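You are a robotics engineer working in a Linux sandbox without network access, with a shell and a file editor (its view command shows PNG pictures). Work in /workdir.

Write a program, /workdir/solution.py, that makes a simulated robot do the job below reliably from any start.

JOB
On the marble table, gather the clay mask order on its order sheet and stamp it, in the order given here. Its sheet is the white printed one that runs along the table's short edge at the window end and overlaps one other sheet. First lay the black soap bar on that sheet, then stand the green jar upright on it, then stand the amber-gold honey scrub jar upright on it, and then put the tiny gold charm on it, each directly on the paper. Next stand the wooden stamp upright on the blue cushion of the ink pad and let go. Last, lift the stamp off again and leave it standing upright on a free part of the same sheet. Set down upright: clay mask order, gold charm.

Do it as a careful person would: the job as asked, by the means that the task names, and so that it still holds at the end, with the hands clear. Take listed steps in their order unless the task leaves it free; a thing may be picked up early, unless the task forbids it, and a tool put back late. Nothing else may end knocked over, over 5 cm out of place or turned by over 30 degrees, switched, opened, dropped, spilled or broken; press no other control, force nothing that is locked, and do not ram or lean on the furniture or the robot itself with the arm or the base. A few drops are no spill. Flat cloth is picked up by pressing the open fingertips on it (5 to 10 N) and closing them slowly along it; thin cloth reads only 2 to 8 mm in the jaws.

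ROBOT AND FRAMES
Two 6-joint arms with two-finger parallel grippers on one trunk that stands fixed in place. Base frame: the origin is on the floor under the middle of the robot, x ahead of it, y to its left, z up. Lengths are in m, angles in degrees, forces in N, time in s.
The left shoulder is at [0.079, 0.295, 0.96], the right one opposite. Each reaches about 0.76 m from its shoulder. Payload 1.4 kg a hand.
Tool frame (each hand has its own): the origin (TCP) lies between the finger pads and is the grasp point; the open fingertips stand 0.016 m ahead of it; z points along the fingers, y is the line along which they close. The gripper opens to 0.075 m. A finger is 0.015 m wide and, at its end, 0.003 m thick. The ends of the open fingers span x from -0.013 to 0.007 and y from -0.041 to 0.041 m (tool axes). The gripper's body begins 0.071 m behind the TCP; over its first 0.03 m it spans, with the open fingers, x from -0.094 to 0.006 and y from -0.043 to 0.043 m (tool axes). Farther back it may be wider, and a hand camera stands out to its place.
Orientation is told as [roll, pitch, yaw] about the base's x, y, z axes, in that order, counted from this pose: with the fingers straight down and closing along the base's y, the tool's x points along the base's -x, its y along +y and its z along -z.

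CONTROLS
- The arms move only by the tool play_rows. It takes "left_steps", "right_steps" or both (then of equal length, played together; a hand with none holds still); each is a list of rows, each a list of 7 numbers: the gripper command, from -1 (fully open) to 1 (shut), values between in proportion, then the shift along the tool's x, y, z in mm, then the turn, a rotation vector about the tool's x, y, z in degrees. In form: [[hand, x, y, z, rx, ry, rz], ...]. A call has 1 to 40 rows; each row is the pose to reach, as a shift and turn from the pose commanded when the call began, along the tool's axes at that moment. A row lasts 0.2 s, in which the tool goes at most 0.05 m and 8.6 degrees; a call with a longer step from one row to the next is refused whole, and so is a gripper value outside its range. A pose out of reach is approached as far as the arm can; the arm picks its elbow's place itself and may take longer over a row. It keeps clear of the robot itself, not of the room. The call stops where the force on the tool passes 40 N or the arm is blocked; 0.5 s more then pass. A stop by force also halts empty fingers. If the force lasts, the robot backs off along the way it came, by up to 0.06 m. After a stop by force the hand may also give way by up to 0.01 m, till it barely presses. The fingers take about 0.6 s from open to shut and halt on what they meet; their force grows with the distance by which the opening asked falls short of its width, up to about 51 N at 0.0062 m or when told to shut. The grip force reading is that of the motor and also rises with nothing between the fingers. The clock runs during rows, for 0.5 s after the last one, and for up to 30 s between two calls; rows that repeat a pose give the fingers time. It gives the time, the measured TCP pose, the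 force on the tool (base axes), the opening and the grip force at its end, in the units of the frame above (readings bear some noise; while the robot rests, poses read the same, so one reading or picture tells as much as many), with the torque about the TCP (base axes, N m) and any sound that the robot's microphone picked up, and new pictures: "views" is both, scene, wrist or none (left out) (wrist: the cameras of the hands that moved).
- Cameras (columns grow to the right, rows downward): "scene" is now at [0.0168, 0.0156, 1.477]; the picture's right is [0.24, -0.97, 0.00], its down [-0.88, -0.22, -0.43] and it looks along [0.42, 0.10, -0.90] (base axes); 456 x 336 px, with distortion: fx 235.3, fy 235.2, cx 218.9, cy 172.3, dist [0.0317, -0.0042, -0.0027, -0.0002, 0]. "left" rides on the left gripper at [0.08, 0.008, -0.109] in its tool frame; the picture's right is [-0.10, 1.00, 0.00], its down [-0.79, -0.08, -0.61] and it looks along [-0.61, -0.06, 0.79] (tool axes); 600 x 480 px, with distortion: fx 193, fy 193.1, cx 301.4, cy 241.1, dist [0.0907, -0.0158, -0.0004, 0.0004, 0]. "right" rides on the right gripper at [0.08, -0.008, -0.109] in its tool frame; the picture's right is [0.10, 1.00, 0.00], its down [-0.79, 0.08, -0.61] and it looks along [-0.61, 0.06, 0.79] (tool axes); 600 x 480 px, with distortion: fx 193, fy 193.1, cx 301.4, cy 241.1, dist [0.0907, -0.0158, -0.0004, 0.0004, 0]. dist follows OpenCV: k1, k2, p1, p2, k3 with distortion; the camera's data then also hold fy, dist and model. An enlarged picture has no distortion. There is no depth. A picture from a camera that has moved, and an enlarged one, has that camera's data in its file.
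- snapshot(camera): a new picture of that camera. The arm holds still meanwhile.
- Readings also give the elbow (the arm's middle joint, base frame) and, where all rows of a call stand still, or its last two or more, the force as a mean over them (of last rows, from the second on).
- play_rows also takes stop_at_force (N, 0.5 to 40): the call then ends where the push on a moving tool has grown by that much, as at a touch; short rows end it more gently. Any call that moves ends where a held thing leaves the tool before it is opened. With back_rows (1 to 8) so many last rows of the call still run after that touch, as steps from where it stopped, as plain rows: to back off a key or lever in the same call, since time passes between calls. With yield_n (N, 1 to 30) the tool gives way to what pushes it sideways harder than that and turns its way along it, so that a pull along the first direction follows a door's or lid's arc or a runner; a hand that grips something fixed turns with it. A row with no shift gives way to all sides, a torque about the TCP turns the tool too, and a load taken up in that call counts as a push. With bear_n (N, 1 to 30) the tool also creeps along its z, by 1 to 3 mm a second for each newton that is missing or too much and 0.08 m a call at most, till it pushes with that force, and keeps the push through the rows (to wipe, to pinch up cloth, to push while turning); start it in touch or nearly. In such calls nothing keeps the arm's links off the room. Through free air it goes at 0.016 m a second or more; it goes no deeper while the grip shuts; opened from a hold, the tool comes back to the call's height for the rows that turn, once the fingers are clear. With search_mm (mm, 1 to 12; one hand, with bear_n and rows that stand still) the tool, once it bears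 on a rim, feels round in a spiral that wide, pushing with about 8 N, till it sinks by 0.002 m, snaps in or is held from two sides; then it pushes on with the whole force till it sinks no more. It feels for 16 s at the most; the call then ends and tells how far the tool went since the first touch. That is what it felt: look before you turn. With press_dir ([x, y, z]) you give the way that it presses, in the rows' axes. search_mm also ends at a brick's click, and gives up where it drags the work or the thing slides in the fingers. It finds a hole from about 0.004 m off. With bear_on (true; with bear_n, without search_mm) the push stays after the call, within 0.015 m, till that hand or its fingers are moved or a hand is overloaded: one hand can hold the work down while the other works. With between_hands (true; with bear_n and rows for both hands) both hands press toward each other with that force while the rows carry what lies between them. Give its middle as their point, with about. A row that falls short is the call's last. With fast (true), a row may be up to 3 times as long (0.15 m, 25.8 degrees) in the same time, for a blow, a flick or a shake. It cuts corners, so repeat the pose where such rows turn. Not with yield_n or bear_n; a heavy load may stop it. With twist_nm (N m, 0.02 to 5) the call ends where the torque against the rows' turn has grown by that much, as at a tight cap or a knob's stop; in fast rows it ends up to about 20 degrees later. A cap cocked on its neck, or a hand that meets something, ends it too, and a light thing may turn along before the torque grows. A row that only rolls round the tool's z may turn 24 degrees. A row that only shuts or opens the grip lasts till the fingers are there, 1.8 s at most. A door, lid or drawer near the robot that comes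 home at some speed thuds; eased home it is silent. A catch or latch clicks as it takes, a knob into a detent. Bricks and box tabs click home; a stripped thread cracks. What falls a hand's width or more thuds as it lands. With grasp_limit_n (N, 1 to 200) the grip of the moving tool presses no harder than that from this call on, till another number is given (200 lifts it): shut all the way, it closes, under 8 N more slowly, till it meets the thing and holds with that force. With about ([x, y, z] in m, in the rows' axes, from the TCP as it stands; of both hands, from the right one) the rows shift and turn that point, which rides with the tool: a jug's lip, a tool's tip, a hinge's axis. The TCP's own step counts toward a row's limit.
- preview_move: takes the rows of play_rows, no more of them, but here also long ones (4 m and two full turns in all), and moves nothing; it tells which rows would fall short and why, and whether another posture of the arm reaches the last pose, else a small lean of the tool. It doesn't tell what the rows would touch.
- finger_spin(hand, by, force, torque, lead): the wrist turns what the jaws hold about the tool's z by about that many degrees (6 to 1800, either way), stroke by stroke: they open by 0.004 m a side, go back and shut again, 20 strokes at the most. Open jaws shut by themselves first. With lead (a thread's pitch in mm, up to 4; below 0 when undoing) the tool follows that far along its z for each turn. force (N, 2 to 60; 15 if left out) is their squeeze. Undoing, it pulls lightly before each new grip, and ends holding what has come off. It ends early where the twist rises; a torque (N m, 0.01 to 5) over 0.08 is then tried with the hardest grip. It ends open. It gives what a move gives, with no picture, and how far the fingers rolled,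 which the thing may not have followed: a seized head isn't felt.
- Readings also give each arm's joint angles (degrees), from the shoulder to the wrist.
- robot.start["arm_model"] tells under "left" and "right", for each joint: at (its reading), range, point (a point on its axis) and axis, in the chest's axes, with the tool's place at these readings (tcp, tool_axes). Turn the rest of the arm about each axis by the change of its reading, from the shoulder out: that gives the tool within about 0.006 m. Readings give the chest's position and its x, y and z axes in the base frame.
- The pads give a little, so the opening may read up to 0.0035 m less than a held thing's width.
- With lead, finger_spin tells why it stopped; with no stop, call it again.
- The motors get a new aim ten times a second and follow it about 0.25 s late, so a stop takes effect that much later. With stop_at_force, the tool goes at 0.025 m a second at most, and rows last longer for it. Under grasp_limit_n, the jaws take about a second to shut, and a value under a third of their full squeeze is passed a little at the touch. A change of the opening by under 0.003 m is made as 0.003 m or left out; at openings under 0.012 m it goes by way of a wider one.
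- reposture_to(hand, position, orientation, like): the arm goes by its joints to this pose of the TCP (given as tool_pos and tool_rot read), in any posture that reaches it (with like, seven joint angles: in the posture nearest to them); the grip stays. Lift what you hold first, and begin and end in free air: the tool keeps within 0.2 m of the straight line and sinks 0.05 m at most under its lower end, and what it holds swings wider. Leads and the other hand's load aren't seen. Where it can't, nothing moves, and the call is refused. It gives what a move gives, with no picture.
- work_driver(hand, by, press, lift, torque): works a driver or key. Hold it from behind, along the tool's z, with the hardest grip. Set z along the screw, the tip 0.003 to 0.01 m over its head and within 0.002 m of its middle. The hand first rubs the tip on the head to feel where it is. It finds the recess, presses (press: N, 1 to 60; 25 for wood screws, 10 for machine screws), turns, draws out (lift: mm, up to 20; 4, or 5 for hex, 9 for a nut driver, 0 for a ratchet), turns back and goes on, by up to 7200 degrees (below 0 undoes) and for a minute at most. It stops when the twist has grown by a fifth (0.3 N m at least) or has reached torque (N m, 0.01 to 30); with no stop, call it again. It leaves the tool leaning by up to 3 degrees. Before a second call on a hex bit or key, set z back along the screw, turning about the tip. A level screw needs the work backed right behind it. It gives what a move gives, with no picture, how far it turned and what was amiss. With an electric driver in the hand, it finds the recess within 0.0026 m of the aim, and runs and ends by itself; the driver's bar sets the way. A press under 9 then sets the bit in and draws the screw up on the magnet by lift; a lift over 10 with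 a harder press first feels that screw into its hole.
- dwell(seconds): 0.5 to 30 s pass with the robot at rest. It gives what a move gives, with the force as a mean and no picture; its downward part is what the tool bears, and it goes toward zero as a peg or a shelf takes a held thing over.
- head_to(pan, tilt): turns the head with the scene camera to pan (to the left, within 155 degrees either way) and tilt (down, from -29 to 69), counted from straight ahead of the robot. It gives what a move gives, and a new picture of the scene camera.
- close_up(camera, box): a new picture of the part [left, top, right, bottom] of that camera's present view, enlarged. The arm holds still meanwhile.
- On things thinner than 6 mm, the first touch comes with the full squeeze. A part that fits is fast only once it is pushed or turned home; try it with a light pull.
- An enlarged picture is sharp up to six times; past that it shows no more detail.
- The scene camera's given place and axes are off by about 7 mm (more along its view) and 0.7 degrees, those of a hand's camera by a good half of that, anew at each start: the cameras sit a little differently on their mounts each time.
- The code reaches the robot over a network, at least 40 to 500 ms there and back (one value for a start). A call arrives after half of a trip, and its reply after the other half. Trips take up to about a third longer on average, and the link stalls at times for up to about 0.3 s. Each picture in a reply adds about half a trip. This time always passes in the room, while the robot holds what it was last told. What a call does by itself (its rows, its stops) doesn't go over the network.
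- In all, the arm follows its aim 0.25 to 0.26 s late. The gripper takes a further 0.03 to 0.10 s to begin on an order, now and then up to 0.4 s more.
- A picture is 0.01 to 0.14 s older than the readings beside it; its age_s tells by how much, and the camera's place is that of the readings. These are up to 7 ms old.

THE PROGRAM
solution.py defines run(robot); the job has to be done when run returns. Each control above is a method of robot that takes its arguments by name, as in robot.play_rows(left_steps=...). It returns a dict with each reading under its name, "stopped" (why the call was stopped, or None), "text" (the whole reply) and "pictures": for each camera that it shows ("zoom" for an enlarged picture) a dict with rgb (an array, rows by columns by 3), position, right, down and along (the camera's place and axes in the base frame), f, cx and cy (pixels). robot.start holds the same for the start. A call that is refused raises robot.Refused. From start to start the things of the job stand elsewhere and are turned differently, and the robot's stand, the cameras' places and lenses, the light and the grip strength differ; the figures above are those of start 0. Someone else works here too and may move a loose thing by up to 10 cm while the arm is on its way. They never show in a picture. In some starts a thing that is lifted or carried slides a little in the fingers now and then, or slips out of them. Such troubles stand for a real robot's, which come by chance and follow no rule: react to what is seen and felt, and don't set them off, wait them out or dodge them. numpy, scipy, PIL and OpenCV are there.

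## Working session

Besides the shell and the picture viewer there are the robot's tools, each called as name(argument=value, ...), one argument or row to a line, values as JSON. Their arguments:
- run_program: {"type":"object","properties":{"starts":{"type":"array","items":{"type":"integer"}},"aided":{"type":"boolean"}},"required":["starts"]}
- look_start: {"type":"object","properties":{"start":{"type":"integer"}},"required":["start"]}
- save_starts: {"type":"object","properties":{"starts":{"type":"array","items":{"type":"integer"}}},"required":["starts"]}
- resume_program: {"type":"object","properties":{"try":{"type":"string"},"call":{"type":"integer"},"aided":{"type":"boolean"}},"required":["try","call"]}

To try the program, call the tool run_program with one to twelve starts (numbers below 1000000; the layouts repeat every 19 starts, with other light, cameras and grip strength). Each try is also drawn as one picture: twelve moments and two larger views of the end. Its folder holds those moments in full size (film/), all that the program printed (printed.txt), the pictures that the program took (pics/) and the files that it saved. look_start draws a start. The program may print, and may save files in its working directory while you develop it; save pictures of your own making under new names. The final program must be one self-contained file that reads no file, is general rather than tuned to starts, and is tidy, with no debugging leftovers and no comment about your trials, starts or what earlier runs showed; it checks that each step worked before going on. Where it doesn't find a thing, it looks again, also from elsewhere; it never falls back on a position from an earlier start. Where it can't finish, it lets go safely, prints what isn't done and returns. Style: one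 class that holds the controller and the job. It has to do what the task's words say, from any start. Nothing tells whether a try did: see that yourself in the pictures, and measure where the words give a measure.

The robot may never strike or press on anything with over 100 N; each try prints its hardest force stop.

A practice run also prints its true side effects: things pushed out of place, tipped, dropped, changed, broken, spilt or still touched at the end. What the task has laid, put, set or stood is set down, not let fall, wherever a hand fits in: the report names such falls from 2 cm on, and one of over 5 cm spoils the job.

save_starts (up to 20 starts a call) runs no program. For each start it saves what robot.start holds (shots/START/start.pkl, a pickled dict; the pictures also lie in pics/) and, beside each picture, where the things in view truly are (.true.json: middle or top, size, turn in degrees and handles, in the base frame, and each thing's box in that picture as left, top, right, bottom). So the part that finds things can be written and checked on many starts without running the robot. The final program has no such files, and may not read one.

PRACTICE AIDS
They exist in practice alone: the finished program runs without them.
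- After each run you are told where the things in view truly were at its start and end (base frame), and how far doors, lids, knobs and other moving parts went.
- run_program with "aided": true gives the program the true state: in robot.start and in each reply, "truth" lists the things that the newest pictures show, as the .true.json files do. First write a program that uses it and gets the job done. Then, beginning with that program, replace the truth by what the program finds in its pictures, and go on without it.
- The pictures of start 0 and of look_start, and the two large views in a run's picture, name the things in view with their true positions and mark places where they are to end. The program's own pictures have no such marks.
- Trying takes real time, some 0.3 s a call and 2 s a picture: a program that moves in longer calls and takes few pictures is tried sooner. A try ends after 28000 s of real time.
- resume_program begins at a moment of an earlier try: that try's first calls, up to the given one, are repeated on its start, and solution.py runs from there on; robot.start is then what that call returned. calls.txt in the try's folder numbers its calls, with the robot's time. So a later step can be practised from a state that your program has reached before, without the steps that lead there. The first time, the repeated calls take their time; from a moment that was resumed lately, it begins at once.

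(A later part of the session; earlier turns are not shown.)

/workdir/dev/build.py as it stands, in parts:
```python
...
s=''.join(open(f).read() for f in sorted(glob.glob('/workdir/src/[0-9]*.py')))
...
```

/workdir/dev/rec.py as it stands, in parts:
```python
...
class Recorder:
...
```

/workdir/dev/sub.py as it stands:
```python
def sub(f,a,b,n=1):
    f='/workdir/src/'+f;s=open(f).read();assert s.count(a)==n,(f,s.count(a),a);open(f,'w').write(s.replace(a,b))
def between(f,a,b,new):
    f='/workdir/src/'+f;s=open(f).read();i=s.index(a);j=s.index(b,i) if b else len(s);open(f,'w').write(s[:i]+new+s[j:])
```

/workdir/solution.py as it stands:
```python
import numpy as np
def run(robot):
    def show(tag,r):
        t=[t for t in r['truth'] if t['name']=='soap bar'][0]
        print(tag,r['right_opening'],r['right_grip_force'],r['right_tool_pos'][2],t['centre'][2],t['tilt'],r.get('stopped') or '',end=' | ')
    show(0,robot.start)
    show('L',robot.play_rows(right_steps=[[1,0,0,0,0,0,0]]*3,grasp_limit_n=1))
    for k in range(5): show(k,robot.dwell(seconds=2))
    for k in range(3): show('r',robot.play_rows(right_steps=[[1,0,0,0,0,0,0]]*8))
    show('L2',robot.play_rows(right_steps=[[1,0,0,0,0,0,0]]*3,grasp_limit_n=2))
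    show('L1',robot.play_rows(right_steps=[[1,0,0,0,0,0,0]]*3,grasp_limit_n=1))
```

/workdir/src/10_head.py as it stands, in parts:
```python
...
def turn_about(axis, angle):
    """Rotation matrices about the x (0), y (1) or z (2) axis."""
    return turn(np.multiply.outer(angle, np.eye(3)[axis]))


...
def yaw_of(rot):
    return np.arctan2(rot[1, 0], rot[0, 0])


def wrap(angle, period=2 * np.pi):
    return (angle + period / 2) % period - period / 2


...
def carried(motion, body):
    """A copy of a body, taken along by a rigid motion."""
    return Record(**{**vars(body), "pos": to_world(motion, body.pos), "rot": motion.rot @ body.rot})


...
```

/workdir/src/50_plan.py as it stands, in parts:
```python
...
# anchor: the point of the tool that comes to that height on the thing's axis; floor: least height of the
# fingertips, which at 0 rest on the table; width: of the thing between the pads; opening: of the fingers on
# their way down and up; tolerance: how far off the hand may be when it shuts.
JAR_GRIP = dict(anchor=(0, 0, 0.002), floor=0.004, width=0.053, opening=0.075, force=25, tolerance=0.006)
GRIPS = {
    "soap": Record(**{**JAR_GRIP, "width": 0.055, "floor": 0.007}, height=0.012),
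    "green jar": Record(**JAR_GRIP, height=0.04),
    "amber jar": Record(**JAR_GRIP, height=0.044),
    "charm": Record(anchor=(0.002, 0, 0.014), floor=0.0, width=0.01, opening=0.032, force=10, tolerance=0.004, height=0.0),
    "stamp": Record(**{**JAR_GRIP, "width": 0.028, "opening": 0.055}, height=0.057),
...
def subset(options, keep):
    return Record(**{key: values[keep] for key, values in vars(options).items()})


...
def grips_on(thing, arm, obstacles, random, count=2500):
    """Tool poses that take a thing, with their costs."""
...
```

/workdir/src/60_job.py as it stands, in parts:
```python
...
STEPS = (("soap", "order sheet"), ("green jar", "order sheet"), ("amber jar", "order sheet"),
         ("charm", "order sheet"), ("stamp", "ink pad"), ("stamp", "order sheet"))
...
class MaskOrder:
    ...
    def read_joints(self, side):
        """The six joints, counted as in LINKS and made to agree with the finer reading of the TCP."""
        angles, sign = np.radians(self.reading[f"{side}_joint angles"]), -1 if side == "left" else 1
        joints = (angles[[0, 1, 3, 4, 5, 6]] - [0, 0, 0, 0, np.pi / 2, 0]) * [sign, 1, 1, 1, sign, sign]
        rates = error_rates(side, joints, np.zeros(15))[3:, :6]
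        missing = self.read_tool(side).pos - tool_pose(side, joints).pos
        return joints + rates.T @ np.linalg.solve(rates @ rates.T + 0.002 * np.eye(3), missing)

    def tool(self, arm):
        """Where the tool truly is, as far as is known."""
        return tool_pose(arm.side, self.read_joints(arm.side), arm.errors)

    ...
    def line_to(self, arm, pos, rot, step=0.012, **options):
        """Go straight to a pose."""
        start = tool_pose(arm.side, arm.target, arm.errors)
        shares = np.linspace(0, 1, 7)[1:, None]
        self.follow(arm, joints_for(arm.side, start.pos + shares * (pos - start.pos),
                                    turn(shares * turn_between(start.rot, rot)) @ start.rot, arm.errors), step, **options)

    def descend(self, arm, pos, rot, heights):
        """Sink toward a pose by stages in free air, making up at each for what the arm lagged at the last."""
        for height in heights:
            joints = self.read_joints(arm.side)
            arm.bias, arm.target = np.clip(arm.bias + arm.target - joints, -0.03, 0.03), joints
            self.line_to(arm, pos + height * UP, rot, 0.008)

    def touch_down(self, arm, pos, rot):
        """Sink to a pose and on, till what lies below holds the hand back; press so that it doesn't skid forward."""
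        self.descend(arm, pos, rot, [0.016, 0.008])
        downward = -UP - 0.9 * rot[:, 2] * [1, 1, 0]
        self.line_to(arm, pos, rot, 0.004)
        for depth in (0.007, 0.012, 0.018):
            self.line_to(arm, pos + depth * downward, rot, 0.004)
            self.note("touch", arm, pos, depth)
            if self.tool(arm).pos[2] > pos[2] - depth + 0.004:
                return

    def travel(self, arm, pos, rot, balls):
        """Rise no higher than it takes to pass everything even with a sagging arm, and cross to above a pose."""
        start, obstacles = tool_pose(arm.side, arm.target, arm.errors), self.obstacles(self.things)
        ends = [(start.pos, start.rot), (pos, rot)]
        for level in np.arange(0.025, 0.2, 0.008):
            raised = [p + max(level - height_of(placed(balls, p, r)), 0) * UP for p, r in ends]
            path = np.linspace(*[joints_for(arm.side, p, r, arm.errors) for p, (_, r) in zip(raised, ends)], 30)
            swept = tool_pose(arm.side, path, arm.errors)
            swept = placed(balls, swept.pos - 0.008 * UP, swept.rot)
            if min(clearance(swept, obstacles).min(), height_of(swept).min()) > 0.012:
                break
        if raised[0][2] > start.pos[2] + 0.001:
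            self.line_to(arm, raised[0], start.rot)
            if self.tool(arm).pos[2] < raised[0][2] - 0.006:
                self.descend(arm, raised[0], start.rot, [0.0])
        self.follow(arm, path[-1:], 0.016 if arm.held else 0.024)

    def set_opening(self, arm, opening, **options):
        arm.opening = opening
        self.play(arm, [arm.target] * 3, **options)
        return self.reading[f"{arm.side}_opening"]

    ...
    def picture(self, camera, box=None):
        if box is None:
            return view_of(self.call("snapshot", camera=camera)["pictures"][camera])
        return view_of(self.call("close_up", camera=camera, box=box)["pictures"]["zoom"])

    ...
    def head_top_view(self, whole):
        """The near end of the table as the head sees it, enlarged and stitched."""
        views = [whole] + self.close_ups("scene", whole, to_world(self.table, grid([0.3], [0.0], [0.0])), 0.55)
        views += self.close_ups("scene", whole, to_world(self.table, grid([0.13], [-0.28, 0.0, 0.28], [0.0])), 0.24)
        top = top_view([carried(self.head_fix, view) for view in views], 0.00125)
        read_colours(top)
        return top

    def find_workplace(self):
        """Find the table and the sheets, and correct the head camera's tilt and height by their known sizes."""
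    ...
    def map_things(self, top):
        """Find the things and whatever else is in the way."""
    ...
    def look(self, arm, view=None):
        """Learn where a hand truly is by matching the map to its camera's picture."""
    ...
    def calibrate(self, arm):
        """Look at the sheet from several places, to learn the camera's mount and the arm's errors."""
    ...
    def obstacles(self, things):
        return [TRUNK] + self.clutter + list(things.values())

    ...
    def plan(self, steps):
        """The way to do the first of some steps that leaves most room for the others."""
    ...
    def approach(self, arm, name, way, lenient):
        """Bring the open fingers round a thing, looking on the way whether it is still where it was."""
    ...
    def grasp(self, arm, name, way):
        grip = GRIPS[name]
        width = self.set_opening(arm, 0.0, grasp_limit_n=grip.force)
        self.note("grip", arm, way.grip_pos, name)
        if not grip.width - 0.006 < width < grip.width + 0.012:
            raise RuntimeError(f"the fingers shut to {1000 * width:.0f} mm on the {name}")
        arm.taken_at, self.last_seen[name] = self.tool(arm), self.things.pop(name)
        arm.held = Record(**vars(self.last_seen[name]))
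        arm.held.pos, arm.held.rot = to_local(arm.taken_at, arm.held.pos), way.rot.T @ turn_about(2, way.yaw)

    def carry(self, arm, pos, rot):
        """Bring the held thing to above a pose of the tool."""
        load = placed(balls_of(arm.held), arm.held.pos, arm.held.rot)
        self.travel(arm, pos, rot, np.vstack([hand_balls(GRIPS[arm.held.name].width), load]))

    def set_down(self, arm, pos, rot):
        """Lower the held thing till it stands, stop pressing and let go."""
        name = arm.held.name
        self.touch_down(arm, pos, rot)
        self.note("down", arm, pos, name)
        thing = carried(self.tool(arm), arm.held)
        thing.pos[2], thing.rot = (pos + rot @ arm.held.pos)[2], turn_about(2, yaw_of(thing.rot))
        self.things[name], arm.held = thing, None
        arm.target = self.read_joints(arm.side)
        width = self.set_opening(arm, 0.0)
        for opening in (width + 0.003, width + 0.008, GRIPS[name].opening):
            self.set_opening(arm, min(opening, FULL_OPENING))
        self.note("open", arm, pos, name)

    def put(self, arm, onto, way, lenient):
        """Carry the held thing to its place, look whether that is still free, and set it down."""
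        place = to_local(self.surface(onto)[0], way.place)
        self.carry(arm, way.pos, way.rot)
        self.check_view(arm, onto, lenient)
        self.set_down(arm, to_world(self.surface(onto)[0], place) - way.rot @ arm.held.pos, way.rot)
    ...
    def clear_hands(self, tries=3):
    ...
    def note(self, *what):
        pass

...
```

```bash
cd /workdir; cat src/30_vision.py; cat dev/x_soap2.py dev/sub.py dev/build.py dev/rec.py; ls runs
```

```text
# ---------------------------------------------------------------- pictures

def view_of(picture):
    """A picture with its camera as a body whose x, y, z are right, down and along."""
    rgb = np.asarray(picture["rgb"], np.float32)
    axes = np.array([picture["right"], picture["down"], picture["along"]], float).T
    return Record(rgb=rgb, pos=np.array(picture["position"], float), rot=Rotation.from_matrix(axes).as_matrix(),
                  focal=np.array([picture["f"], picture.get("fy", picture["f"])]),
                  centre=np.array([picture["cx"], picture["cy"]]), dist=picture.get("dist", np.zeros(5)),
                  blind=np.zeros(rgb.shape[:2], np.uint8))


def project(view, points):
    """Pixels of points; those behind or far beside the camera land outside the picture."""
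    local = to_local(view, points)
    xy = local[..., :2] / np.maximum(local[..., 2:], 1e-6)
    r2 = (xy ** 2).sum(-1, keepdims=True)
    k1, k2, p1, p2 = view.dist[:4]
    near = np.minimum(r2, 4.0)
    skew = np.array([p2, p1]) * near + 2 * xy * np.clip(xy @ [p2, p1], -0.1, 0.1)[..., None]
    return np.clip((xy * (1 + k1 * near + k2 * near ** 2) + skew) * view.focal + view.centre, -1e4, 1e4)


def pixel_on_table(view, pixels, height=0.0):
    """Where pixels of an undistorted view meet a level above the table."""
    xy = (np.asarray(pixels, float) - view.centre) / view.focal
    rays = np.concatenate([xy, np.ones(xy.shape[:-1] + (1,))], -1) @ view.rot.T
    return view.pos + rays * (TABLE_Z + height - view.pos[2]) / rays[..., 2:]


def sample(image, pixels, mode=cv2.INTER_LINEAR, outside=0.0):
    """Image values at a two-dimensional array of pixels."""
    return cv2.remap(image, pixels.astype(np.float32), None, mode,
                     borderMode=cv2.BORDER_CONSTANT, borderValue=(outside,) * 3)


def is_blind(view, pixels):
    return sample(view.blind, pixels[None], cv2.INTER_NEAREST, 1)[0] > 0


def paint_hull(image, pixels, value):
    cv2.fillConvexPoly(image, cv2.convexHull(np.round(pixels * 8).astype(np.int32)), value, shift=3)


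def matched_exposure(colours, reference, usable):
    """Colours regraded so that their levels are those of the same pixels in a reference."""
    lightness = reference.mean(1)
    light = usable & (lightness >= 0.8 * np.percentile(lightness[usable], 90))
    ours, theirs = (np.median(pixels[light][::7], axis=0) for pixels in (colours, reference))
    return colours * theirs / np.maximum(ours, 1.0)


def top_view(views, cell, x_range=(0.16, 1.2), y_range=(-0.7, 0.76)):
    """Pictures taken from one place, stitched as a camera there would see them looking straight down."""
    eye = views[0].pos
    shape = (int(np.ptp(x_range) / cell), int(np.ptp(y_range) / cell))
    top = Record(pos=eye.copy(), rot=np.array([[0.0, -1, 0], [-1, 0, 0], [0, 0, -1]]), dist=np.zeros(5),
                 focal=np.full(2, (eye[2] - TABLE_Z) / cell), cell=cell,
                 centre=np.array([y_range[1] - eye[1], x_range[1] - eye[0]]) / cell,
                 rgb=np.zeros(shape + (3,), np.float32), blind=np.ones(shape, np.uint8))
    points = pixel_on_table(top, np.dstack(np.meshgrid(np.arange(shape[1]), np.arange(shape[0]))))
    for view in sorted(views, key=lambda v: v.focal[0]):
        pixels = project(view, points)
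        inside = ((pixels > 2) & (pixels < np.array(view.blind.shape[::-1]) - 3)).all(-1)
        colours = np.clip(sample(view.rgb, pixels, cv2.INTER_CUBIC)[inside], 0, 255)
        if not top.blind[inside].all():
            colours = matched_exposure(colours, top.rgb[inside], top.blind[inside] == 0)
        top.rgb[inside] = colours
        top.blind[inside] = sample(view.blind, pixels, cv2.INTER_NEAREST)[inside]
    return top


def read_colours(view, bare=True):
    """Express a top view's colours relative to the marble, which is most of its bare, light area."""
    lightness, bare = view.rgb.mean(-1), bare & (view.blind == 0)
    light = bare & (lightness > 0.75 * np.percentile(lightness[bare], 90))
    logs = np.log((view.rgb + 8) / (np.median(view.rgb[light], axis=0) + 8))
    view.colours = np.dstack([logs.mean(-1), logs[..., 2] - logs[..., 0], logs[..., 1] - logs[..., 0]])
    view.likeness = {}


def likeness(view, paint):
    """How much each pixel looks like a paint, from 0 to 1."""
    if paint not in view.likeness:
        shades = np.array(PAINTS[paint], np.float32).reshape(-1, 2, 3)
        misfit = np.min([(((view.colours - mean) / spread) ** 2).sum(-1) for mean, spread in shades], axis=0)
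        view.likeness[paint] = (view.blind == 0) / (1 + (misfit / 3) ** 3)
    return view.likeness[paint]


# ---------------------------------------------------------------- matching outlines to pictures

def hidden_by(part, eye, points):
    """Whether a solid lies between the eye and each point, all in the solid's frame."""
    hidden = np.zeros(len(points), bool)
    rays = points - eye
    length = np.linalg.norm(rays, axis=1)
    close = np.linalg.norm(np.cross(rays, part.centre - eye), axis=1) < part.radius * length
    slope = rays[close] @ part.planes[:, :3].T
    crossing = -(part.planes[:, :3] @ eye + part.planes[:, 3]) / np.where(np.abs(slope) < 1e-12, 1e-12, slope)
    enter = np.where(slope < 0, crossing, 0.0).max(1, initial=0.0)
    leave = np.where(slope >= 0, crossing, 1.0).min(1, initial=1.0)
    hidden[close] = (leave - enter) * length[close] > 0.0002
    return hidden


def outline(view, things, spacing=4.0):
    """The things' visible silhouettes: points, pixels, outward directions and expected contrasts."""
    found, parts = [], [(k, part) for k, thing in enumerate(things) for part in thing.solids]
    for number, (k, part) in enumerate(parts):
        rays = to_local(things[k], view.pos) - part.at
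        rim = np.flatnonzero(np.prod([(rays * face).sum(1) for face in part.faces], axis=0) < 0)
        points = to_world(things[k], part.at[rim])
        pixels = project(view, points)
        if len(rim) == 0 or part.paint == "open":
            continue
        keep = np.flatnonzero(~is_blind(view, pixels))
        keep = keep[np.unique((pixels[keep] // spacing) @ [1, 1e4], return_index=True)[1]]
        rim = rim[keep]
        across = np.cross(part.along[rim], rays[rim])
        across *= np.sign((across * (part.faces[0][rim] + part.faces[1][rim])).sum(1))[:, None]
        found.append(np.column_stack([points[keep], part.along[rim] @ things[k].rot.T, unit(across) @ things[k].rot.T,
                                      np.tile([*CONTRASTS.get(part.paint, (0, 0, 0)), k, number], (len(rim), 1))]))
    rows = np.vstack(found + [np.zeros((0, 14))])
    for number, (k, part) in enumerate(parts):
        covered = hidden_by(part, to_local(things[k], view.pos), to_local(things[k], rows[:, :3]))
        rows = rows[~covered | (rows[:, 13] == number)]
    points = rows[:, :3]
    pixels = project(view, points)
    slopes = np.stack([(project(view, points + 1e-5 * axis) - pixels) / 1e-5 for axis in np.eye(3)], -1)
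    along = unit(np.einsum("nij,nj->ni", slopes, rows[:, 3:6]))
    normals = along[:, ::-1] * [1, -1]
    normals *= np.sign(np.einsum("ni,nij,nj->n", normals, slopes, rows[:, 6:9]))[:, None]
    return Record(points=points, pixels=pixels, normals=normals, slopes=slopes, contrasts=rows[:, 9:12],
                  owners=rows[:, 12].astype(int))


def tones(view):
    """Brightness, redness and blueness, in which edges are sought."""
    if not hasattr(view, "tones"):
        mix = np.array([[0.33, 0.34, 0.33], [1.0, -1.0, 0.0], [-0.7, -0.7, 1.4]], np.float32)
        view.tones = cv2.GaussianBlur(view.rgb @ mix.T, (0, 0), 0.7)
    return view.tones


def edge_strength(inward_change, contrasts):
    """Strength of colour changes (..., point, tone); signed where the contrast is known."""
    return np.where(contrasts.any(1), np.maximum((inward_change * contrasts).sum(-1), 0),
                    np.linalg.norm(inward_change, axis=-1))


def edge_offsets(view, line, reach):
    """For each outline point, the offset of the nearest clear edge and whether there is one."""
    steps = np.arange(-reach - 2, reach + 2.1, 0.5)
    pixels = line.pixels + steps[:, None, None] * line.normals
    profile = sum(sample(tones(view), pixels + side * line.normals[:, ::-1] * [1, -1]) for side in (-1.5, 0, 1.5)) / 3
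    strength = edge_strength(profile[:-4] - profile[4:], line.contrasts)
    before, here, after = strength[:-2], strength[1:-1], strength[2:]
    steps = steps[3:-3]
    merit = ((here >= before) & (here > after) & (here > 5)) * here / (here + 25)
    merit = merit * np.exp(-(steps[:, None] / reach) ** 2)
    best = merit.argmax(0), np.arange(len(line.pixels))
    bend = np.minimum(before[best] - 2 * here[best] + after[best], -1e-6)
    seen = (merit[best] > 0) & ~sample(view.blind, pixels, cv2.INTER_NEAREST, 1).any(0)
    return steps[best[0]] + np.clip(0.25 * (before[best] - after[best]) / bend, -0.5, 0.5), seen


def freedom(body, spread, pivot=None):
    """Leave for a body to move. spread: deviations of its turn and shift, or a root of their covariance."""
    root = np.diag(spread)[:, np.flatnonzero(spread)] if np.ndim(spread) == 1 else spread
    return Record(body=body, root=root, pivot=(body.pos if pivot is None else pivot).copy(),
                  pos=body.pos.copy(), rot=body.rot.copy(), amount=np.zeros(root.shape[1]))


def move_bodies(freedoms, amounts):
    for free in freedoms:
        free.amount, amounts = amounts[:len(free.amount)], amounts[len(free.amount):]
        twist = free.root @ free.amount
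        spin = turn(twist[:3])
        free.body.pos, free.body.rot = free.pivot + twist[3:] + spin @ (free.pos - free.pivot), spin @ free.rot


def pixel_rates(view, things, line, freedoms):
    """How the outline's pixels move with each of the freedoms: (point, 2, freedom)."""
    columns = []
    for free in freedoms:
        lever = line.points - free.pivot - (free.root @ free.amount)[3:]
        rates = np.concatenate([np.cross(lever[:, None], line.slopes), line.slopes], -1) @ free.root
        moved = -1.0 if free.body is view else np.array([t is free.body for t in things])[line.owners, None, None]
        columns.append(rates * moved)
    return np.concatenate(columns, -1)


def search_edges(view, things, freedoms, blurs):
    """Coarse match: draw many poses, keep those whose outlines fall on blurred edges, and narrow down."""
    random = np.random.default_rng(0)
    mean = np.concatenate([free.amount for free in freedoms])
    root = 1.2 * np.eye(len(mean))
    for blur in blurs:
        line = outline(view, things, max(5.0, 1.2 * blur))
        if len(line.points) < 10:
            return
        smooth = cv2.GaussianBlur(tones(view), (0, 0), blur)
        slopes = [cv2.Sobel(smooth, -1, *order, scale=blur * 2.5 / 8) * (view.blind == 0)[..., None].astype(np.float32)
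                  for order in ((1, 0), (0, 1))]
        steps = random.standard_normal((1200, len(mean))) @ root.T
        pixels = line.pixels + np.einsum("nik,mk->mni", pixel_rates(view, things, line, freedoms), steps)
        inward = -sum(sample(slope, pixels) * line.normals[:, k, None].astype(np.float32) for k, slope in enumerate(slopes))
        strength = edge_strength(inward, line.contrasts.astype(np.float32))
        merit = 300 * (strength / (strength + 30)).mean(1) - ((mean + steps) ** 2).sum(1) / 2
        best = steps[np.argsort(-merit)[:60]]
        mean = mean + best.mean(0)
        root = np.linalg.cholesky(1.3 * np.atleast_2d(np.cov(best.T)) + 0.05 * root @ root.T)
        move_bodies(freedoms, mean)


def fit_edges(view, things, freedoms, reaches=(6, 4, 3, 3)):
    """Fine match by least squares. Gives the share of each outline that lies on an edge, and the covariance."""
    amounts = np.concatenate([free.amount for free in freedoms])
    fit = Record(support={thing.name: 0.0 for thing in things}, points={thing.name: 0 for thing in things},
                 share=0.0, covariance=np.eye(len(amounts)))
    for reach in reaches:
        line = outline(view, things)
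        if len(line.points) < 4:
            return fit
        offsets, seen = edge_offsets(view, line, reach)
        rates = np.einsum("ni,nik->nk", line.normals, pixel_rates(view, things, line, freedoms))
        scale = np.linalg.norm(np.einsum("ni,nij->nj", line.normals, line.slopes), axis=1)
        noise = np.hypot(0.4, 0.0004 * scale)
        step = np.zeros(len(amounts))
        for slack in (reach / 2, reach / 4, reach / 6):
            weights = seen / (1 + ((offsets - rates @ step) / np.hypot(noise, slack)) ** 2) ** 2 / (3 * noise) ** 2
            fit.covariance = np.linalg.inv(rates.T * weights @ rates + np.eye(len(amounts)))
            step = fit.covariance @ (rates.T * weights @ offsets - amounts)
        amounts = amounts + step
        move_bodies(freedoms, amounts)
    close = seen & (np.abs(offsets - rates @ step) < 0.5 + 2 * noise)
    fit.share = close.mean()
    for k, thing in enumerate(things):
        fit.points[thing.name] = int((line.owners == k).sum())
        fit.support[thing.name] = close[line.owners == k].sum() / max(fit.points[thing.name], 1)
    return fit

VARIANTS=['air','press']
class Debug(Debug):
    def soap(s):
        t=[t for t in s.reading['truth'] if t['name']=='soap bar'][0];return np.array(t['centre']),t['yaw'],t['tilt']
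    def work(s):
        s.clear_hands();s.map_things(s.find_workplace())
        s.calibrate(s.arms[1]);s.arms=s.arms[1:];arm=s.arms[0];rng=np.random.default_rng(1);n=0;out={v:[] for v in VARIANTS}
        try:
          while n<40:
            way=s.plan(STEPS[:1]);way.pos,way.rot,way.place,way.yaw=way.grip_pos,way.grip_rot,s.things['soap'].pos,yaw_of(s.things['soap'].rot);s.approach(arm,'soap',way,False);s.grasp(arm,'soap',way);s.carry(arm,way.pos,way.rot);s.look(arm);held=arm.held
            for k in range(12):
                v=VARIANTS[n//2%len(VARIANTS)];n+=1
                rot=turn(rng.normal(0,0.02,3))@way.rot
                s.descend(arm,way.pos,rot,[0.02])
                pos=s.tool(arm).pos+np.append(way.place[:2]+rng.normal(0,0.001,2),0.772)-s.soap()[0]
                if v=='air':
                    s.descend(arm,pos,rot,[0.012,0.005]);arm.held=None
                    before=s.soap();s.set_opening(arm,0.075)
                else:
                    s.touch_down(arm,pos,rot);arm.target=s.read_joints(arm.side);s.set_opening(arm,0.0);arm.held=None
                    before=s.soap();s.set_opening(arm,0.075)
                after=s.soap();d=np.linalg.norm((after[0]-before[0])[:2])*1000
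                out[v].append(f"{before[0][2]*1000-772:.0f}/{before[2]}>{d:.0f}"+(f"T{after[2]}" if after[2]>3 else ''))
                s.things['soap']=thing_at('soap',way.place,way.yaw)
                if d>7 or after[2]>3: break
                s.descend(arm,pos,way.rot,[0.001]);s.set_opening(arm,0.0,grasp_limit_n=25);s.things.pop('soap');arm.held=held
            if arm.held: s.set_down(arm,pos,way.rot)
            if 20<after[2]<160: break
            s.clear_hands();s.map_things(s.head_top_view(s.picture('scene')))
        except Exception as e: print(repr(e))
        for v in out: print(v,' '.join(out[v]))
        s.done=list(STEPS)
def sub(f,a,b,n=1):
    f='/workdir/src/'+f;s=open(f).read();assert s.count(a)==n,(f,s.count(a),a);open(f,'w').write(s.replace(a,b))
def between(f,a,b,new):
    f='/workdir/src/'+f;s=open(f).read();i=s.index(a);j=s.index(b,i) if b else len(s);open(f,'w').write(s[:i]+new+s[j:])
"python3 dev/build.py [extra files]  -> solution.py"
import glob,sys
s=''.join(open(f).read() for f in sorted(glob.glob('/workdir/src/[0-9]*.py')))
for f in sys.argv[1:]: s+='\n\n'+open('/workdir/dev/'+f).read()
open('/workdir/solution.py','w').write(s);compile(s,'solution.py','exec');print(len(s.splitlines()),'lines')
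import pickle,time,traceback
np.set_printoptions(precision=2,suppress=True,linewidth=220)
class Recorder:
    def __init__(s,robot): s.robot=robot;s.start=robot.start;s.Refused=robot.Refused;s.i=0;s.log=[('start',{},robot.start)]
    def __getattr__(s,name):
        def f(**kw):
            r=getattr(s.robot,name)(**kw);s.log.append((name,kw,r));s.i+=1;return r
        return f
    def save(s):
        out=[]
        for n,kw,r in s.log:
            r=dict(r);r['pictures']={k:{**p,'rgb':cv2.imencode('.png',np.asarray(p['rgb'],np.uint8))[1]} for k,p in r.get('pictures',{}).items()};out.append((n,kw,r))
        pickle.dump(out,open('log.pkl','wb'))
002_start1
003_start0
004_start0
005_start0
006_start19
006_start4
006_start7
007_start7
008_start1
008_start11
008_start12
008_start15
008_start19
008_start7
009_start19
009_start24
010_start19
010_start24
011_start19
011_start21
011_start24
011_start26
012_start19
013_start19
014_start20
014_start22
014_start23
014_start25
014_start27
014_start28
014_start29
014_start30
015_start28
016_start28
017_start31
017_start37
018_start28
018_start30
018_start31
018_start32
018_start33
018_start34
018_start35
018_start36
019_start33
020_start32
021_start29
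021_start32
021_start33
022_start29
022_start37
023_start22
023_start28
023_start29
023_start37
024_start22
024_start28
024_start29
024_start37
025_start33
026_start28
026_start29
026_start37
027_start33
028_start33
```

```bash
cd /workdir; cp -r src src_bak3; cat > /tmp/e1.py <<'EOF'
import sys; sys.path.insert(0,'/workdir/dev')
from sub import *
between('60_job.py','    def touch_down','    def travel','''    def press(self, arm, pos, rot, depth):
        """Aim below a pose, and a little back, so that the soft arm presses down without skidding forward."""
        self.line_to(arm, pos - depth * (UP + 0.9 * rot[:, 2] * [1, 1, 0]), rot, 0.004)

    def touch_down(self, arm, pos, rot):
        """Sink to a pose and on, till what lies below holds the hand back; gives how far below it aims then."""
        self.descend(arm, pos, rot, [0.016, 0.008])
        self.line_to(arm, pos, rot, 0.004)
        for depth in (0.007, 0.012, 0.018):
            self.press(arm, pos, rot, depth)
            self.note("touch", arm, pos, depth)
            if self.tool(arm).pos[2] > pos[2] - depth + 0.004:
                break
        return depth

''')
between('60_job.py','    def set_down','    def put','''    def set_down(self, arm, pos, rot):
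        """Lower the held thing till it stands, stop pressing and let go. The soap first settles flat in a slack grip."""
        name = arm.held.name
        depth = self.touch_down(arm, pos, rot)
        self.note("down", arm, pos, name)
        thing = carried(self.tool(arm), arm.held)
        thing.pos[2], thing.rot = (pos + rot @ arm.held.pos)[2], turn_about(2, yaw_of(thing.rot))
        self.things[name], arm.held = thing, None
        if name == "soap":
            self.set_opening(arm, 0.0, grasp_limit_n=1)
            self.press(arm, pos, rot, depth + 0.006)
            self.set_opening(arm, self.call("dwell", seconds=10.0)[f"{arm.side}_opening"] + 0.005)
        arm.target = self.read_joints(arm.side)
        width = self.set_opening(arm, arm.opening)
        for opening in (width + 0.003, width + 0.008, GRIPS[name].opening):
            self.set_opening(arm, min(opening, FULL_OPENING))
        self.note("open", arm, pos, name)

''')
sub('50_plan.py','''# fingertips, which at 0 rest on the table; width: of the thing between the pads; opening: of the fingers on
# their way down and up; tolerance: how far off the hand may be when it shuts.
JAR_GRIP = dict(anchor=(0, 0, 0.002), floor=0.004, width=0.053,''','''# fingertips, which at 0 rest on the table; width: of the thing between the pads; opening: of the fingers on
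# their way down and up; tolerance: how far off the hand may be when it shuts.
JAR_GRIP = dict(anchor=(0, 0, 0.002), floor=0.004, width=0.053,''')
sub('60_job.py','if not grip.width - 0.006 < width < grip.width + 0.012:','if not 0.7 * grip.width < width + 0.002 < grip.width + 0.014:')
EOF
python3 /tmp/e1.py
cat > dev/x_soap.py <<'EOF'
CYCLES=14
class Debug(Debug):
    trace=None
    def true(s,n='soap bar'):
        t=[t for t in s.reading['truth'] if t['name']==n][0];return np.array(t['centre']),t.get('yaw'),t.get('tilt'),np.array(t.get('own_corners',0))
    def st(s):
        b=s.true();return f"{b[0][2]*1000-772:.0f}/{min(b[2],180-b[2])}"
    def call(s,control,**kw):
        r=super().call(control,**kw)
        if s.trace is not None and 'truth' in r: s.trace.append((control,s.st(),s.true(),kw.get('grasp_limit_n')))
        return r
    def work(s):
        s.clear_hands();s.map_things(s.find_workplace())
        s.calibrate(s.arms[1]);s.arms=s.arms[1:];arm=s.arms[0];rng=np.random.default_rng(int(s.things['soap'].pos[0]*1e6));out=[]
        for n in range(CYCLES):
          try:
            if n==0: first=s.plan(STEPS[:1])
            so=s.things.pop('soap');g=grips_on(so,arm,s.obstacles(s.things),s.random,800);s.things['soap']=so;g=subset(g,np.argsort(g.cost)[rng.integers(min(30,len(g.cost)))])
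            d=wrap(first.yaw+rng.normal(0,0.15)-g.yaw,np.pi)
            way=first if n==0 else Record(grip_pos=g.pos,grip_rot=g.rot,yaw=g.yaw+d,rot=turn_about(2,d)@g.rot)
            s.approach(arm,'soap',way,True)
            s.grasp(arm,'soap',way);rot=way.rot
            pos=first.place+np.append(rng.uniform(-0.012,0.012,2),0)-rot@arm.held.pos
            s.carry(arm,pos,rot);s.look(arm)
            sheet=s.true('clay mask order sheet')[3];s.trace=[]
            s.set_down(arm,pos,rot);T=s.trace;s.trace=None
            k=[i for i,t in enumerate(T) if t[0]=='dwell'][0]
            before,last=T[k][2],s.true()
            d=np.linalg.norm((last[0]-before[0])[:2])*1000;ds=np.abs(s.true('clay mask order sheet')[3]-sheet).max()*1000
            out.append(' '.join(t[1] for t in T[k-3:k+1])+f">{d:.0f}"+(f"T{last[2]}" if abs(last[2]-before[2])>10 else '')+(f"s{ds:.0f}" if ds>2 else ''))
            if 20<last[2]<160: break
            if d>5 or ds>3: s.clear_hands();s.map_things(s.head_top_view(s.picture('scene')))
          except RuntimeError as e: print(e);s.trace=None;s.clear_hands();s.map_things(s.head_top_view(s.picture('scene')))
          except Exception as e: print(repr(e));break
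        print(' | '.join(out))
        s.done=list(STEPS)
def run(robot):
    J=Debug(Recorder(robot));J.run()
EOF
python3 dev/build.py rec.py dbg.py x_soap.py
```

```text
1466 lines
```

run_program(
  starts=[22,28,29,37],
  aided=true,
)

```text
start 22: the program ran to its end; ended at 761 s after 383 calls; force stops 0; side effects: none; picture: runs/029_start22/film.png
truly, at the start (base frame, m): soap bar middle [0.72, -0.178, 0.772], turned 8.0 degrees; clay mask order sheet middle [0.634, 0.092, 0.76], its own corners [[0.607, 0.271, 0.76], [0.455, 0.126, 0.76], [0.662, -0.088, 0.76], [0.813, 0.058, 0.76]], 100% lying open; clay mask jar middle [0.53, -0.021, 0.784], turned -135.0 degrees; scrub jar middle [0.467, 0.042, 0.786], turned -135.0 degrees; rubber stamp middle [0.449, 0.303, 0.798], turned 62.0 degrees; ink pad top [0.371, 0.23, 0.774], turned -145.0 degrees; ink pad middle [0.392, 0.201, 0.768], turned -145.0 degrees; jar lid middle [0.467, 0.042, 0.809], turned -135.0 degrees; jar lid middle [0.53, -0.021, 0.805], turned -135.0 degrees; jar lid middle [0.527, 0.407, 0.807], turned -120.0 degrees; cream jar middle [0.527, 0.407, 0.785], turned -120.0 degrees
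truly, at the end (base frame, m): soap bar middle [0.537, 0.119, 0.772], turned 22.0 degrees; clay mask order sheet middle [0.636, 0.115, 0.76], its own corners [[0.588, 0.291, 0.76], [0.454, 0.129, 0.76], [0.683, -0.06, 0.76], [0.817, 0.102, 0.76]], 100% lying open; scrub jar middle [0.467, 0.042, 0.786], turned -137.0 degrees; rubber stamp middle [0.449, 0.303, 0.798], turned 62.0 degrees; ink pad top [0.371, 0.23, 0.774], turned -145.0 degrees; jar lid middle [0.467, 0.042, 0.809], turned -137.0 degrees; ink pad middle [0.392, 0.201, 0.768], turned -145.0 degrees; bath salts order sheet middle [0.784, 0.161, 0.76], its own corners [[0.748, -0.017, 0.76], [0.964, 0.187, 0.76], [0.82, 0.339, 0.76], [0.604, 0.136, 0.76]], 100% lying open; cream jar middle [0.527, 0.407, 0.785], turned -120.0 degrees; jar lid middle [0.527, 0.407, 0.807], turned -120.0 degrees; placemat middle [0.762, 0.399, 0.762], its own corners [[0.679, 0.622, 0.762], [0.615, 0.395, 0.762], [0.69, 0.173, 0.763], [0.887, 0.394, 0.762]], 100% lying open
the soap is not where it was
the fingers don't get round the soap
1/1 1/1 0/0 0/0>1 | 1/2 1/1 0/0 0/0>2 | 1/2 1/0 1/0 1/0>1s6 | 1/1 0/0 1/0 1/0>1s2 | 0/0 0/0 2/4 0/0>0 | 1/2 1/1 0/0 1/1>1s2 | 0/0 0/0 0/0 0/0>0 | 1/0 0/0 0/0 0/0>0 | 1/1 2/1 0/0 0/0>0 | 1/1 1/1 1/1 1/1>0 | 1/2 1/1 1/2 1/2>0 | 2/3 2/4 2/4 2/4>1

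start 28: the program ran to its end; ended at 734 s after 381 calls; force stops 1, the hardest at 40 N; side effects: none; picture: runs/029_start28/film.png
truly, at the start (base frame, m): soap bar middle [0.656, -0.205, 0.772], turned 170.0 degrees; clay mask order sheet middle [0.563, 0.092, 0.76], its own corners [[0.536, 0.271, 0.76], [0.385, 0.126, 0.76], [0.591, -0.088, 0.76], [0.742, 0.058, 0.76]], 100% lying open; clay mask jar middle [0.46, -0.021, 0.784], turned -135.0 degrees; scrub jar middle [0.396, 0.042, 0.786], turned -135.0 degrees; small gold charm middle [0.555, -0.09, 0.769], turned 61.0 degrees; rubber stamp middle [0.367, 0.306, 0.798], turned 80.0 degrees; ink pad top [0.319, 0.156, 0.774], turned 57.0 degrees; jar lid middle [0.396, 0.042, 0.809], turned -135.0 degrees; ink pad middle [0.289, 0.176, 0.768], turned 57.0 degrees; jar lid middle [0.46, -0.021, 0.805], turned -135.0 degrees; jar lid middle [0.456, 0.407, 0.807], turned -120.0 degrees; cream jar middle [0.456, 0.407, 0.785], turned -120.0 degrees
truly, at the end (base frame, m): soap bar middle [0.477, 0.126, 0.772], turned 180.0 degrees; clay mask order sheet middle [0.548, 0.095, 0.76], its own corners [[0.512, 0.273, 0.76], [0.368, 0.12, 0.76], [0.585, -0.083, 0.76], [0.728, 0.07, 0.76]], 100% lying open; clay mask jar middle [0.46, -0.021, 0.784], turned -135.0 degrees; scrub jar middle [0.396, 0.042, 0.786], turned -135.0 degrees; rubber stamp middle [0.367, 0.306, 0.798], turned 80.0 degrees; ink pad top [0.319, 0.156, 0.774], turned 57.0 degrees; jar lid middle [0.396, 0.042, 0.809], turned -135.0 degrees; jar lid middle [0.46, -0.021, 0.805], turned -135.0 degrees; ink pad middle [0.289, 0.176, 0.768], turned 57.0 degrees; bath salts order sheet middle [0.715, 0.161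, 0.76], its own corners [[0.681, -0.018, 0.76], [0.895, 0.188, 0.76], [0.749, 0.339, 0.76], [0.535, 0.133, 0.76]], 100% lying open; jar lid middle [0.456, 0.407, 0.807], turned -120.0 degrees; cream jar middle [0.456, 0.407, 0.785], turned -120.0 degrees; placemat middle [0.692, 0.399, 0.762], its own corners [[0.608, 0.622, 0.762], [0.544, 0.395, 0.762], [0.62, 0.173, 0.762], [0.817, 0.394, 0.762]], 100% lying open
the right arm stopped: stopped in row 1 (right hand): the force on the tool passed its limit at 40 N (the readings are from after the stop); the commanded pose is now the measured one
1/1 1/1 1/1 1/1>3s2 | 1/1 0/0 0/0 0/0>1s2 | 1/1 0/0 1/1 1/0>0s4 | 1/1 1/1 1/1 0/0>0s16 | 1/1 0/0 0/0 0/0>4s13 | 1/1 0/1 1/1 0/1>0s2 | 2/2 1/2 1/2 1/2>1s2 | 1/1 1/1 0/0 0/0>0 | 1/1 1/1 1/2 1/2>0s4 | 1/1 0/0 0/0 1/1>0s4 | 1/1 0/0 0/0 0/0>0 | 1/2 1/2 0/0 0/0>1 | 2/1 4/1 1/1 1/1>2

start 29: the program ran to its end; ended at 907 s after 443 calls; force stops 0; side effects: soap bar tipped; picture: runs/029_start29/film.png
truly, at the start (base frame, m): soap bar middle [0.676, -0.276, 0.772], turned -176.0 degrees; clay mask order sheet middle [0.563, 0.021, 0.76], its own corners [[0.536, 0.201, 0.76], [0.385, 0.055, 0.76], [0.591, -0.159, 0.76], [0.742, -0.013, 0.76]], 100% lying open; clay mask jar middle [0.46, -0.092, 0.784], turned -135.0 degrees; scrub jar middle [0.396, -0.028, 0.786], turned -135.0 degrees; rubber stamp middle [0.46, 0.199, 0.798], turned -129.0 degrees; ink pad top [0.268, 0.114, 0.774], turned -98.0 degrees; ink pad middle [0.304, 0.109, 0.768], turned -98.0 degrees; jar lid middle [0.396, -0.028, 0.809], turned -135.0 degrees; jar lid middle [0.46, -0.092, 0.805], turned -135.0 degrees; jar lid middle [0.456, 0.336, 0.807], turned -120.0 degrees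; cream jar middle [0.456, 0.336, 0.785], turned -120.0 degrees
truly, at the end (base frame, m): soap bar middle [0.581, -0.06, 0.772], turned 140.0 degrees; clay mask order sheet middle [0.546, 0.016, 0.76], its own corners [[0.51, 0.195, 0.76], [0.366, 0.042, 0.76], [0.581, -0.162, 0.76], [0.726, -0.01, 0.76]], 100% lying open; clay mask jar middle [0.46, -0.092, 0.784], turned -135.0 degrees; scrub jar middle [0.396, -0.028, 0.786], turned -135.0 degrees; small gold charm middle [0.571, -0.224, 0.769], turned -38.0 degrees; rubber stamp middle [0.46, 0.199, 0.798], turned -129.0 degrees; ink pad top [0.268, 0.114, 0.774], turned -98.0 degrees; jar lid middle [0.456, 0.336, 0.807], turned -120.0 degrees; cream jar middle [0.456, 0.336, 0.785], turned -120.0 degrees; ink pad middle [0.304, 0.109, 0.768], turned -98.0 degrees
1/1 1/1 0/0 0/0>1 | 1/2 1/2 1/2 1/2>4s8 | 1/1 1/1 1/2 1/2>1s5 | 1/1 0/0 0/0 0/0>4s11 | 0/0 0/0 0/0 0/0>0s19 | 0/0 0/0 0/0 0/0>1s5 | 1/1 4/1 2/2 1/1>39T180 | 1/1 0/0 0/0 0/0>1s4 | 1/1 1/1 1/2 1/2>3 | 1/1 0/0 0/1 0/1>2s8 | 1/0 7/1 3/0 4/1>2 | 1/1 1/1 1/1 1/1>2s4 | 1/1 0/0 0/0 0/0>2s4 | 0/0 0/0 0/0 0/0>5s12

start 37: the program ran to its end; ended at 653 s after 320 calls; force stops 0; side effects: soap bar tipped; picture: runs/029_start37/film.png
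truly, at the start (base frame, m): soap bar middle [0.528, -0.204, 0.772], turned -104.0 degrees; clay mask order sheet middle [0.663, 0.016, 0.76], its own corners [[0.771, 0.163, 0.76], [0.561, 0.167, 0.76], [0.555, -0.13, 0.76], [0.765, -0.134, 0.76]], 100% lying open; clay mask jar middle [0.51, 0.01, 0.784], turned 180.0 degrees; scrub jar middle [0.51, 0.1, 0.786], turned 180.0 degrees; small gold charm middle [0.546, -0.103, 0.769], turned -133.0 degrees; rubber stamp middle [0.661, 0.315, 0.798], turned 21.0 degrees; ink pad top [0.5, 0.292, 0.774], turned -89.0 degrees; jar lid middle [0.51, 0.1, 0.809], turned 180.0 degrees; ink pad middle [0.536, 0.293, 0.768], turned -89.0 degrees; jar lid middle [0.51, 0.01, 0.805], turned 180.0 degrees
truly, at the end (base frame, m): soap bar middle [0.629, -0.059, 0.788], turned -87.0 degrees; clay mask order sheet middle [0.678, 0.009, 0.76], its own corners [[0.788, 0.154, 0.76], [0.578, 0.161, 0.76], [0.568, -0.136, 0.76], [0.778, -0.142, 0.76]], 100% lying open; clay mask jar middle [0.51, 0.01, 0.784], turned 180.0 degrees; scrub jar middle [0.51, 0.1, 0.786], turned 180.0 degrees; small gold charm middle [0.546, -0.103, 0.769], turned -133.0 degrees; rubber stamp middle [0.661, 0.315, 0.798], turned 21.0 degrees; ink pad top [0.5, 0.292, 0.774], turned -89.0 degrees; jar lid middle [0.51, 0.01, 0.805], turned 180.0 degrees; bath salts order sheet middle [0.82, -0.043, 0.76], its own corners [[0.67, -0.146, 0.76], [0.967, -0.15, 0.76], [0.97, 0.06, 0.76], [0.673, 0.064, 0.76]], 100% lying open; jar lid middle [0.51, 0.1, 0.809], turned 180.0 degrees; packed mailer middle [0.716, -0.344, 0.782], turned 180.0 degrees; ink pad middle [0.536, 0.293, 0.768], turned -89.0 degrees; placemat middle [0.971, 0.143, 0.762],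 its own corners [[1.07, 0.359, 0.762], [0.864, 0.245, 0.762], [0.76, 0.034, 0.763], [1.056, 0.05, 0.762]], 100% lying open; cream jar middle [0.81, 0.315, 0.785], turned -165.0 degrees; jar lid middle [0.81, 0.315, 0.807], turned -165.0 degrees; packed mailer middle [0.998, -0.272, 0.803], turned 180.0 degrees
1/1 1/1 1/1 1/2>0 | 1/0 0/0 0/0 1/0>0 | 0/0 0/0 0/0 0/0>0s2 | 0/0 0/0 0/0 0/0>0 | 1/1 1/1 1/1 1/1>5 | 1/2 1/1 0/1 0/1>0s6 | 0/0 0/0 0/0 1/1>0s5 | 3/1 1/2 0/0 0/0>2 | 0/0 0/0 0/0 0/0>0 | 1/1 2/0 1/0 1/0>0 | 1/1 0/0 1/3 1/3>3T90
```

```bash
cd /workdir; cat > dev/x_slack.py <<'EOF'
class Debug(Debug):
    def g(s,arm): return f"{s.reading[arm.side+'_opening']*1000:.1f}/{s.reading[arm.side+'_grip_force']}"
    def work(s):
        s.clear_hands();s.map_things(s.find_workplace())
        s.calibrate(s.arms[1]);s.arms=s.arms[1:];arm=s.arms[0]
        way=s.plan(STEPS[:1]);s.approach(arm,'soap',way,True)
        for d in (-0.002,-0.001,0,0.0005,0.001,0.0015,0.002):
            o=[d];s.set_opening(arm,0.0,grasp_limit_n=25);o.append(s.g(arm))
            w=s.set_opening(arm,0.0,grasp_limit_n=1);o.append(s.g(arm))
            s.set_opening(arm,w+d);o.append(s.g(arm))
            s.call('dwell',seconds=2);o.append(s.g(arm))
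            s.set_opening(arm,0.07);o.append(s.g(arm))
            print(o)
        for lim in (1,2,4,8,12):
            s.set_opening(arm,0.0,grasp_limit_n=lim);o=[lim,s.g(arm)];s.call('dwell',seconds=2);o.append(s.g(arm))
            s.set_opening(arm,0.0,grasp_limit_n=1);o.append(s.g(arm));s.set_opening(arm,0.065);print(o)
        for w in (0.058,0.056,0.055,0.054,0.053,0.052,0.05):
            s.set_opening(arm,w,grasp_limit_n=200);o=[w,s.g(arm)];s.set_opening(arm,0.0,grasp_limit_n=25);s.set_opening(arm,w,grasp_limit_n=200);o.append(s.g(arm));s.set_opening(arm,0.065);print(o)
        s.done=list(STEPS)
def run(robot):
    J=Debug(Recorder(robot));J.run()
EOF
python3 dev/build.py rec.py dbg.py x_slack.py
```

```text
1449 lines
```

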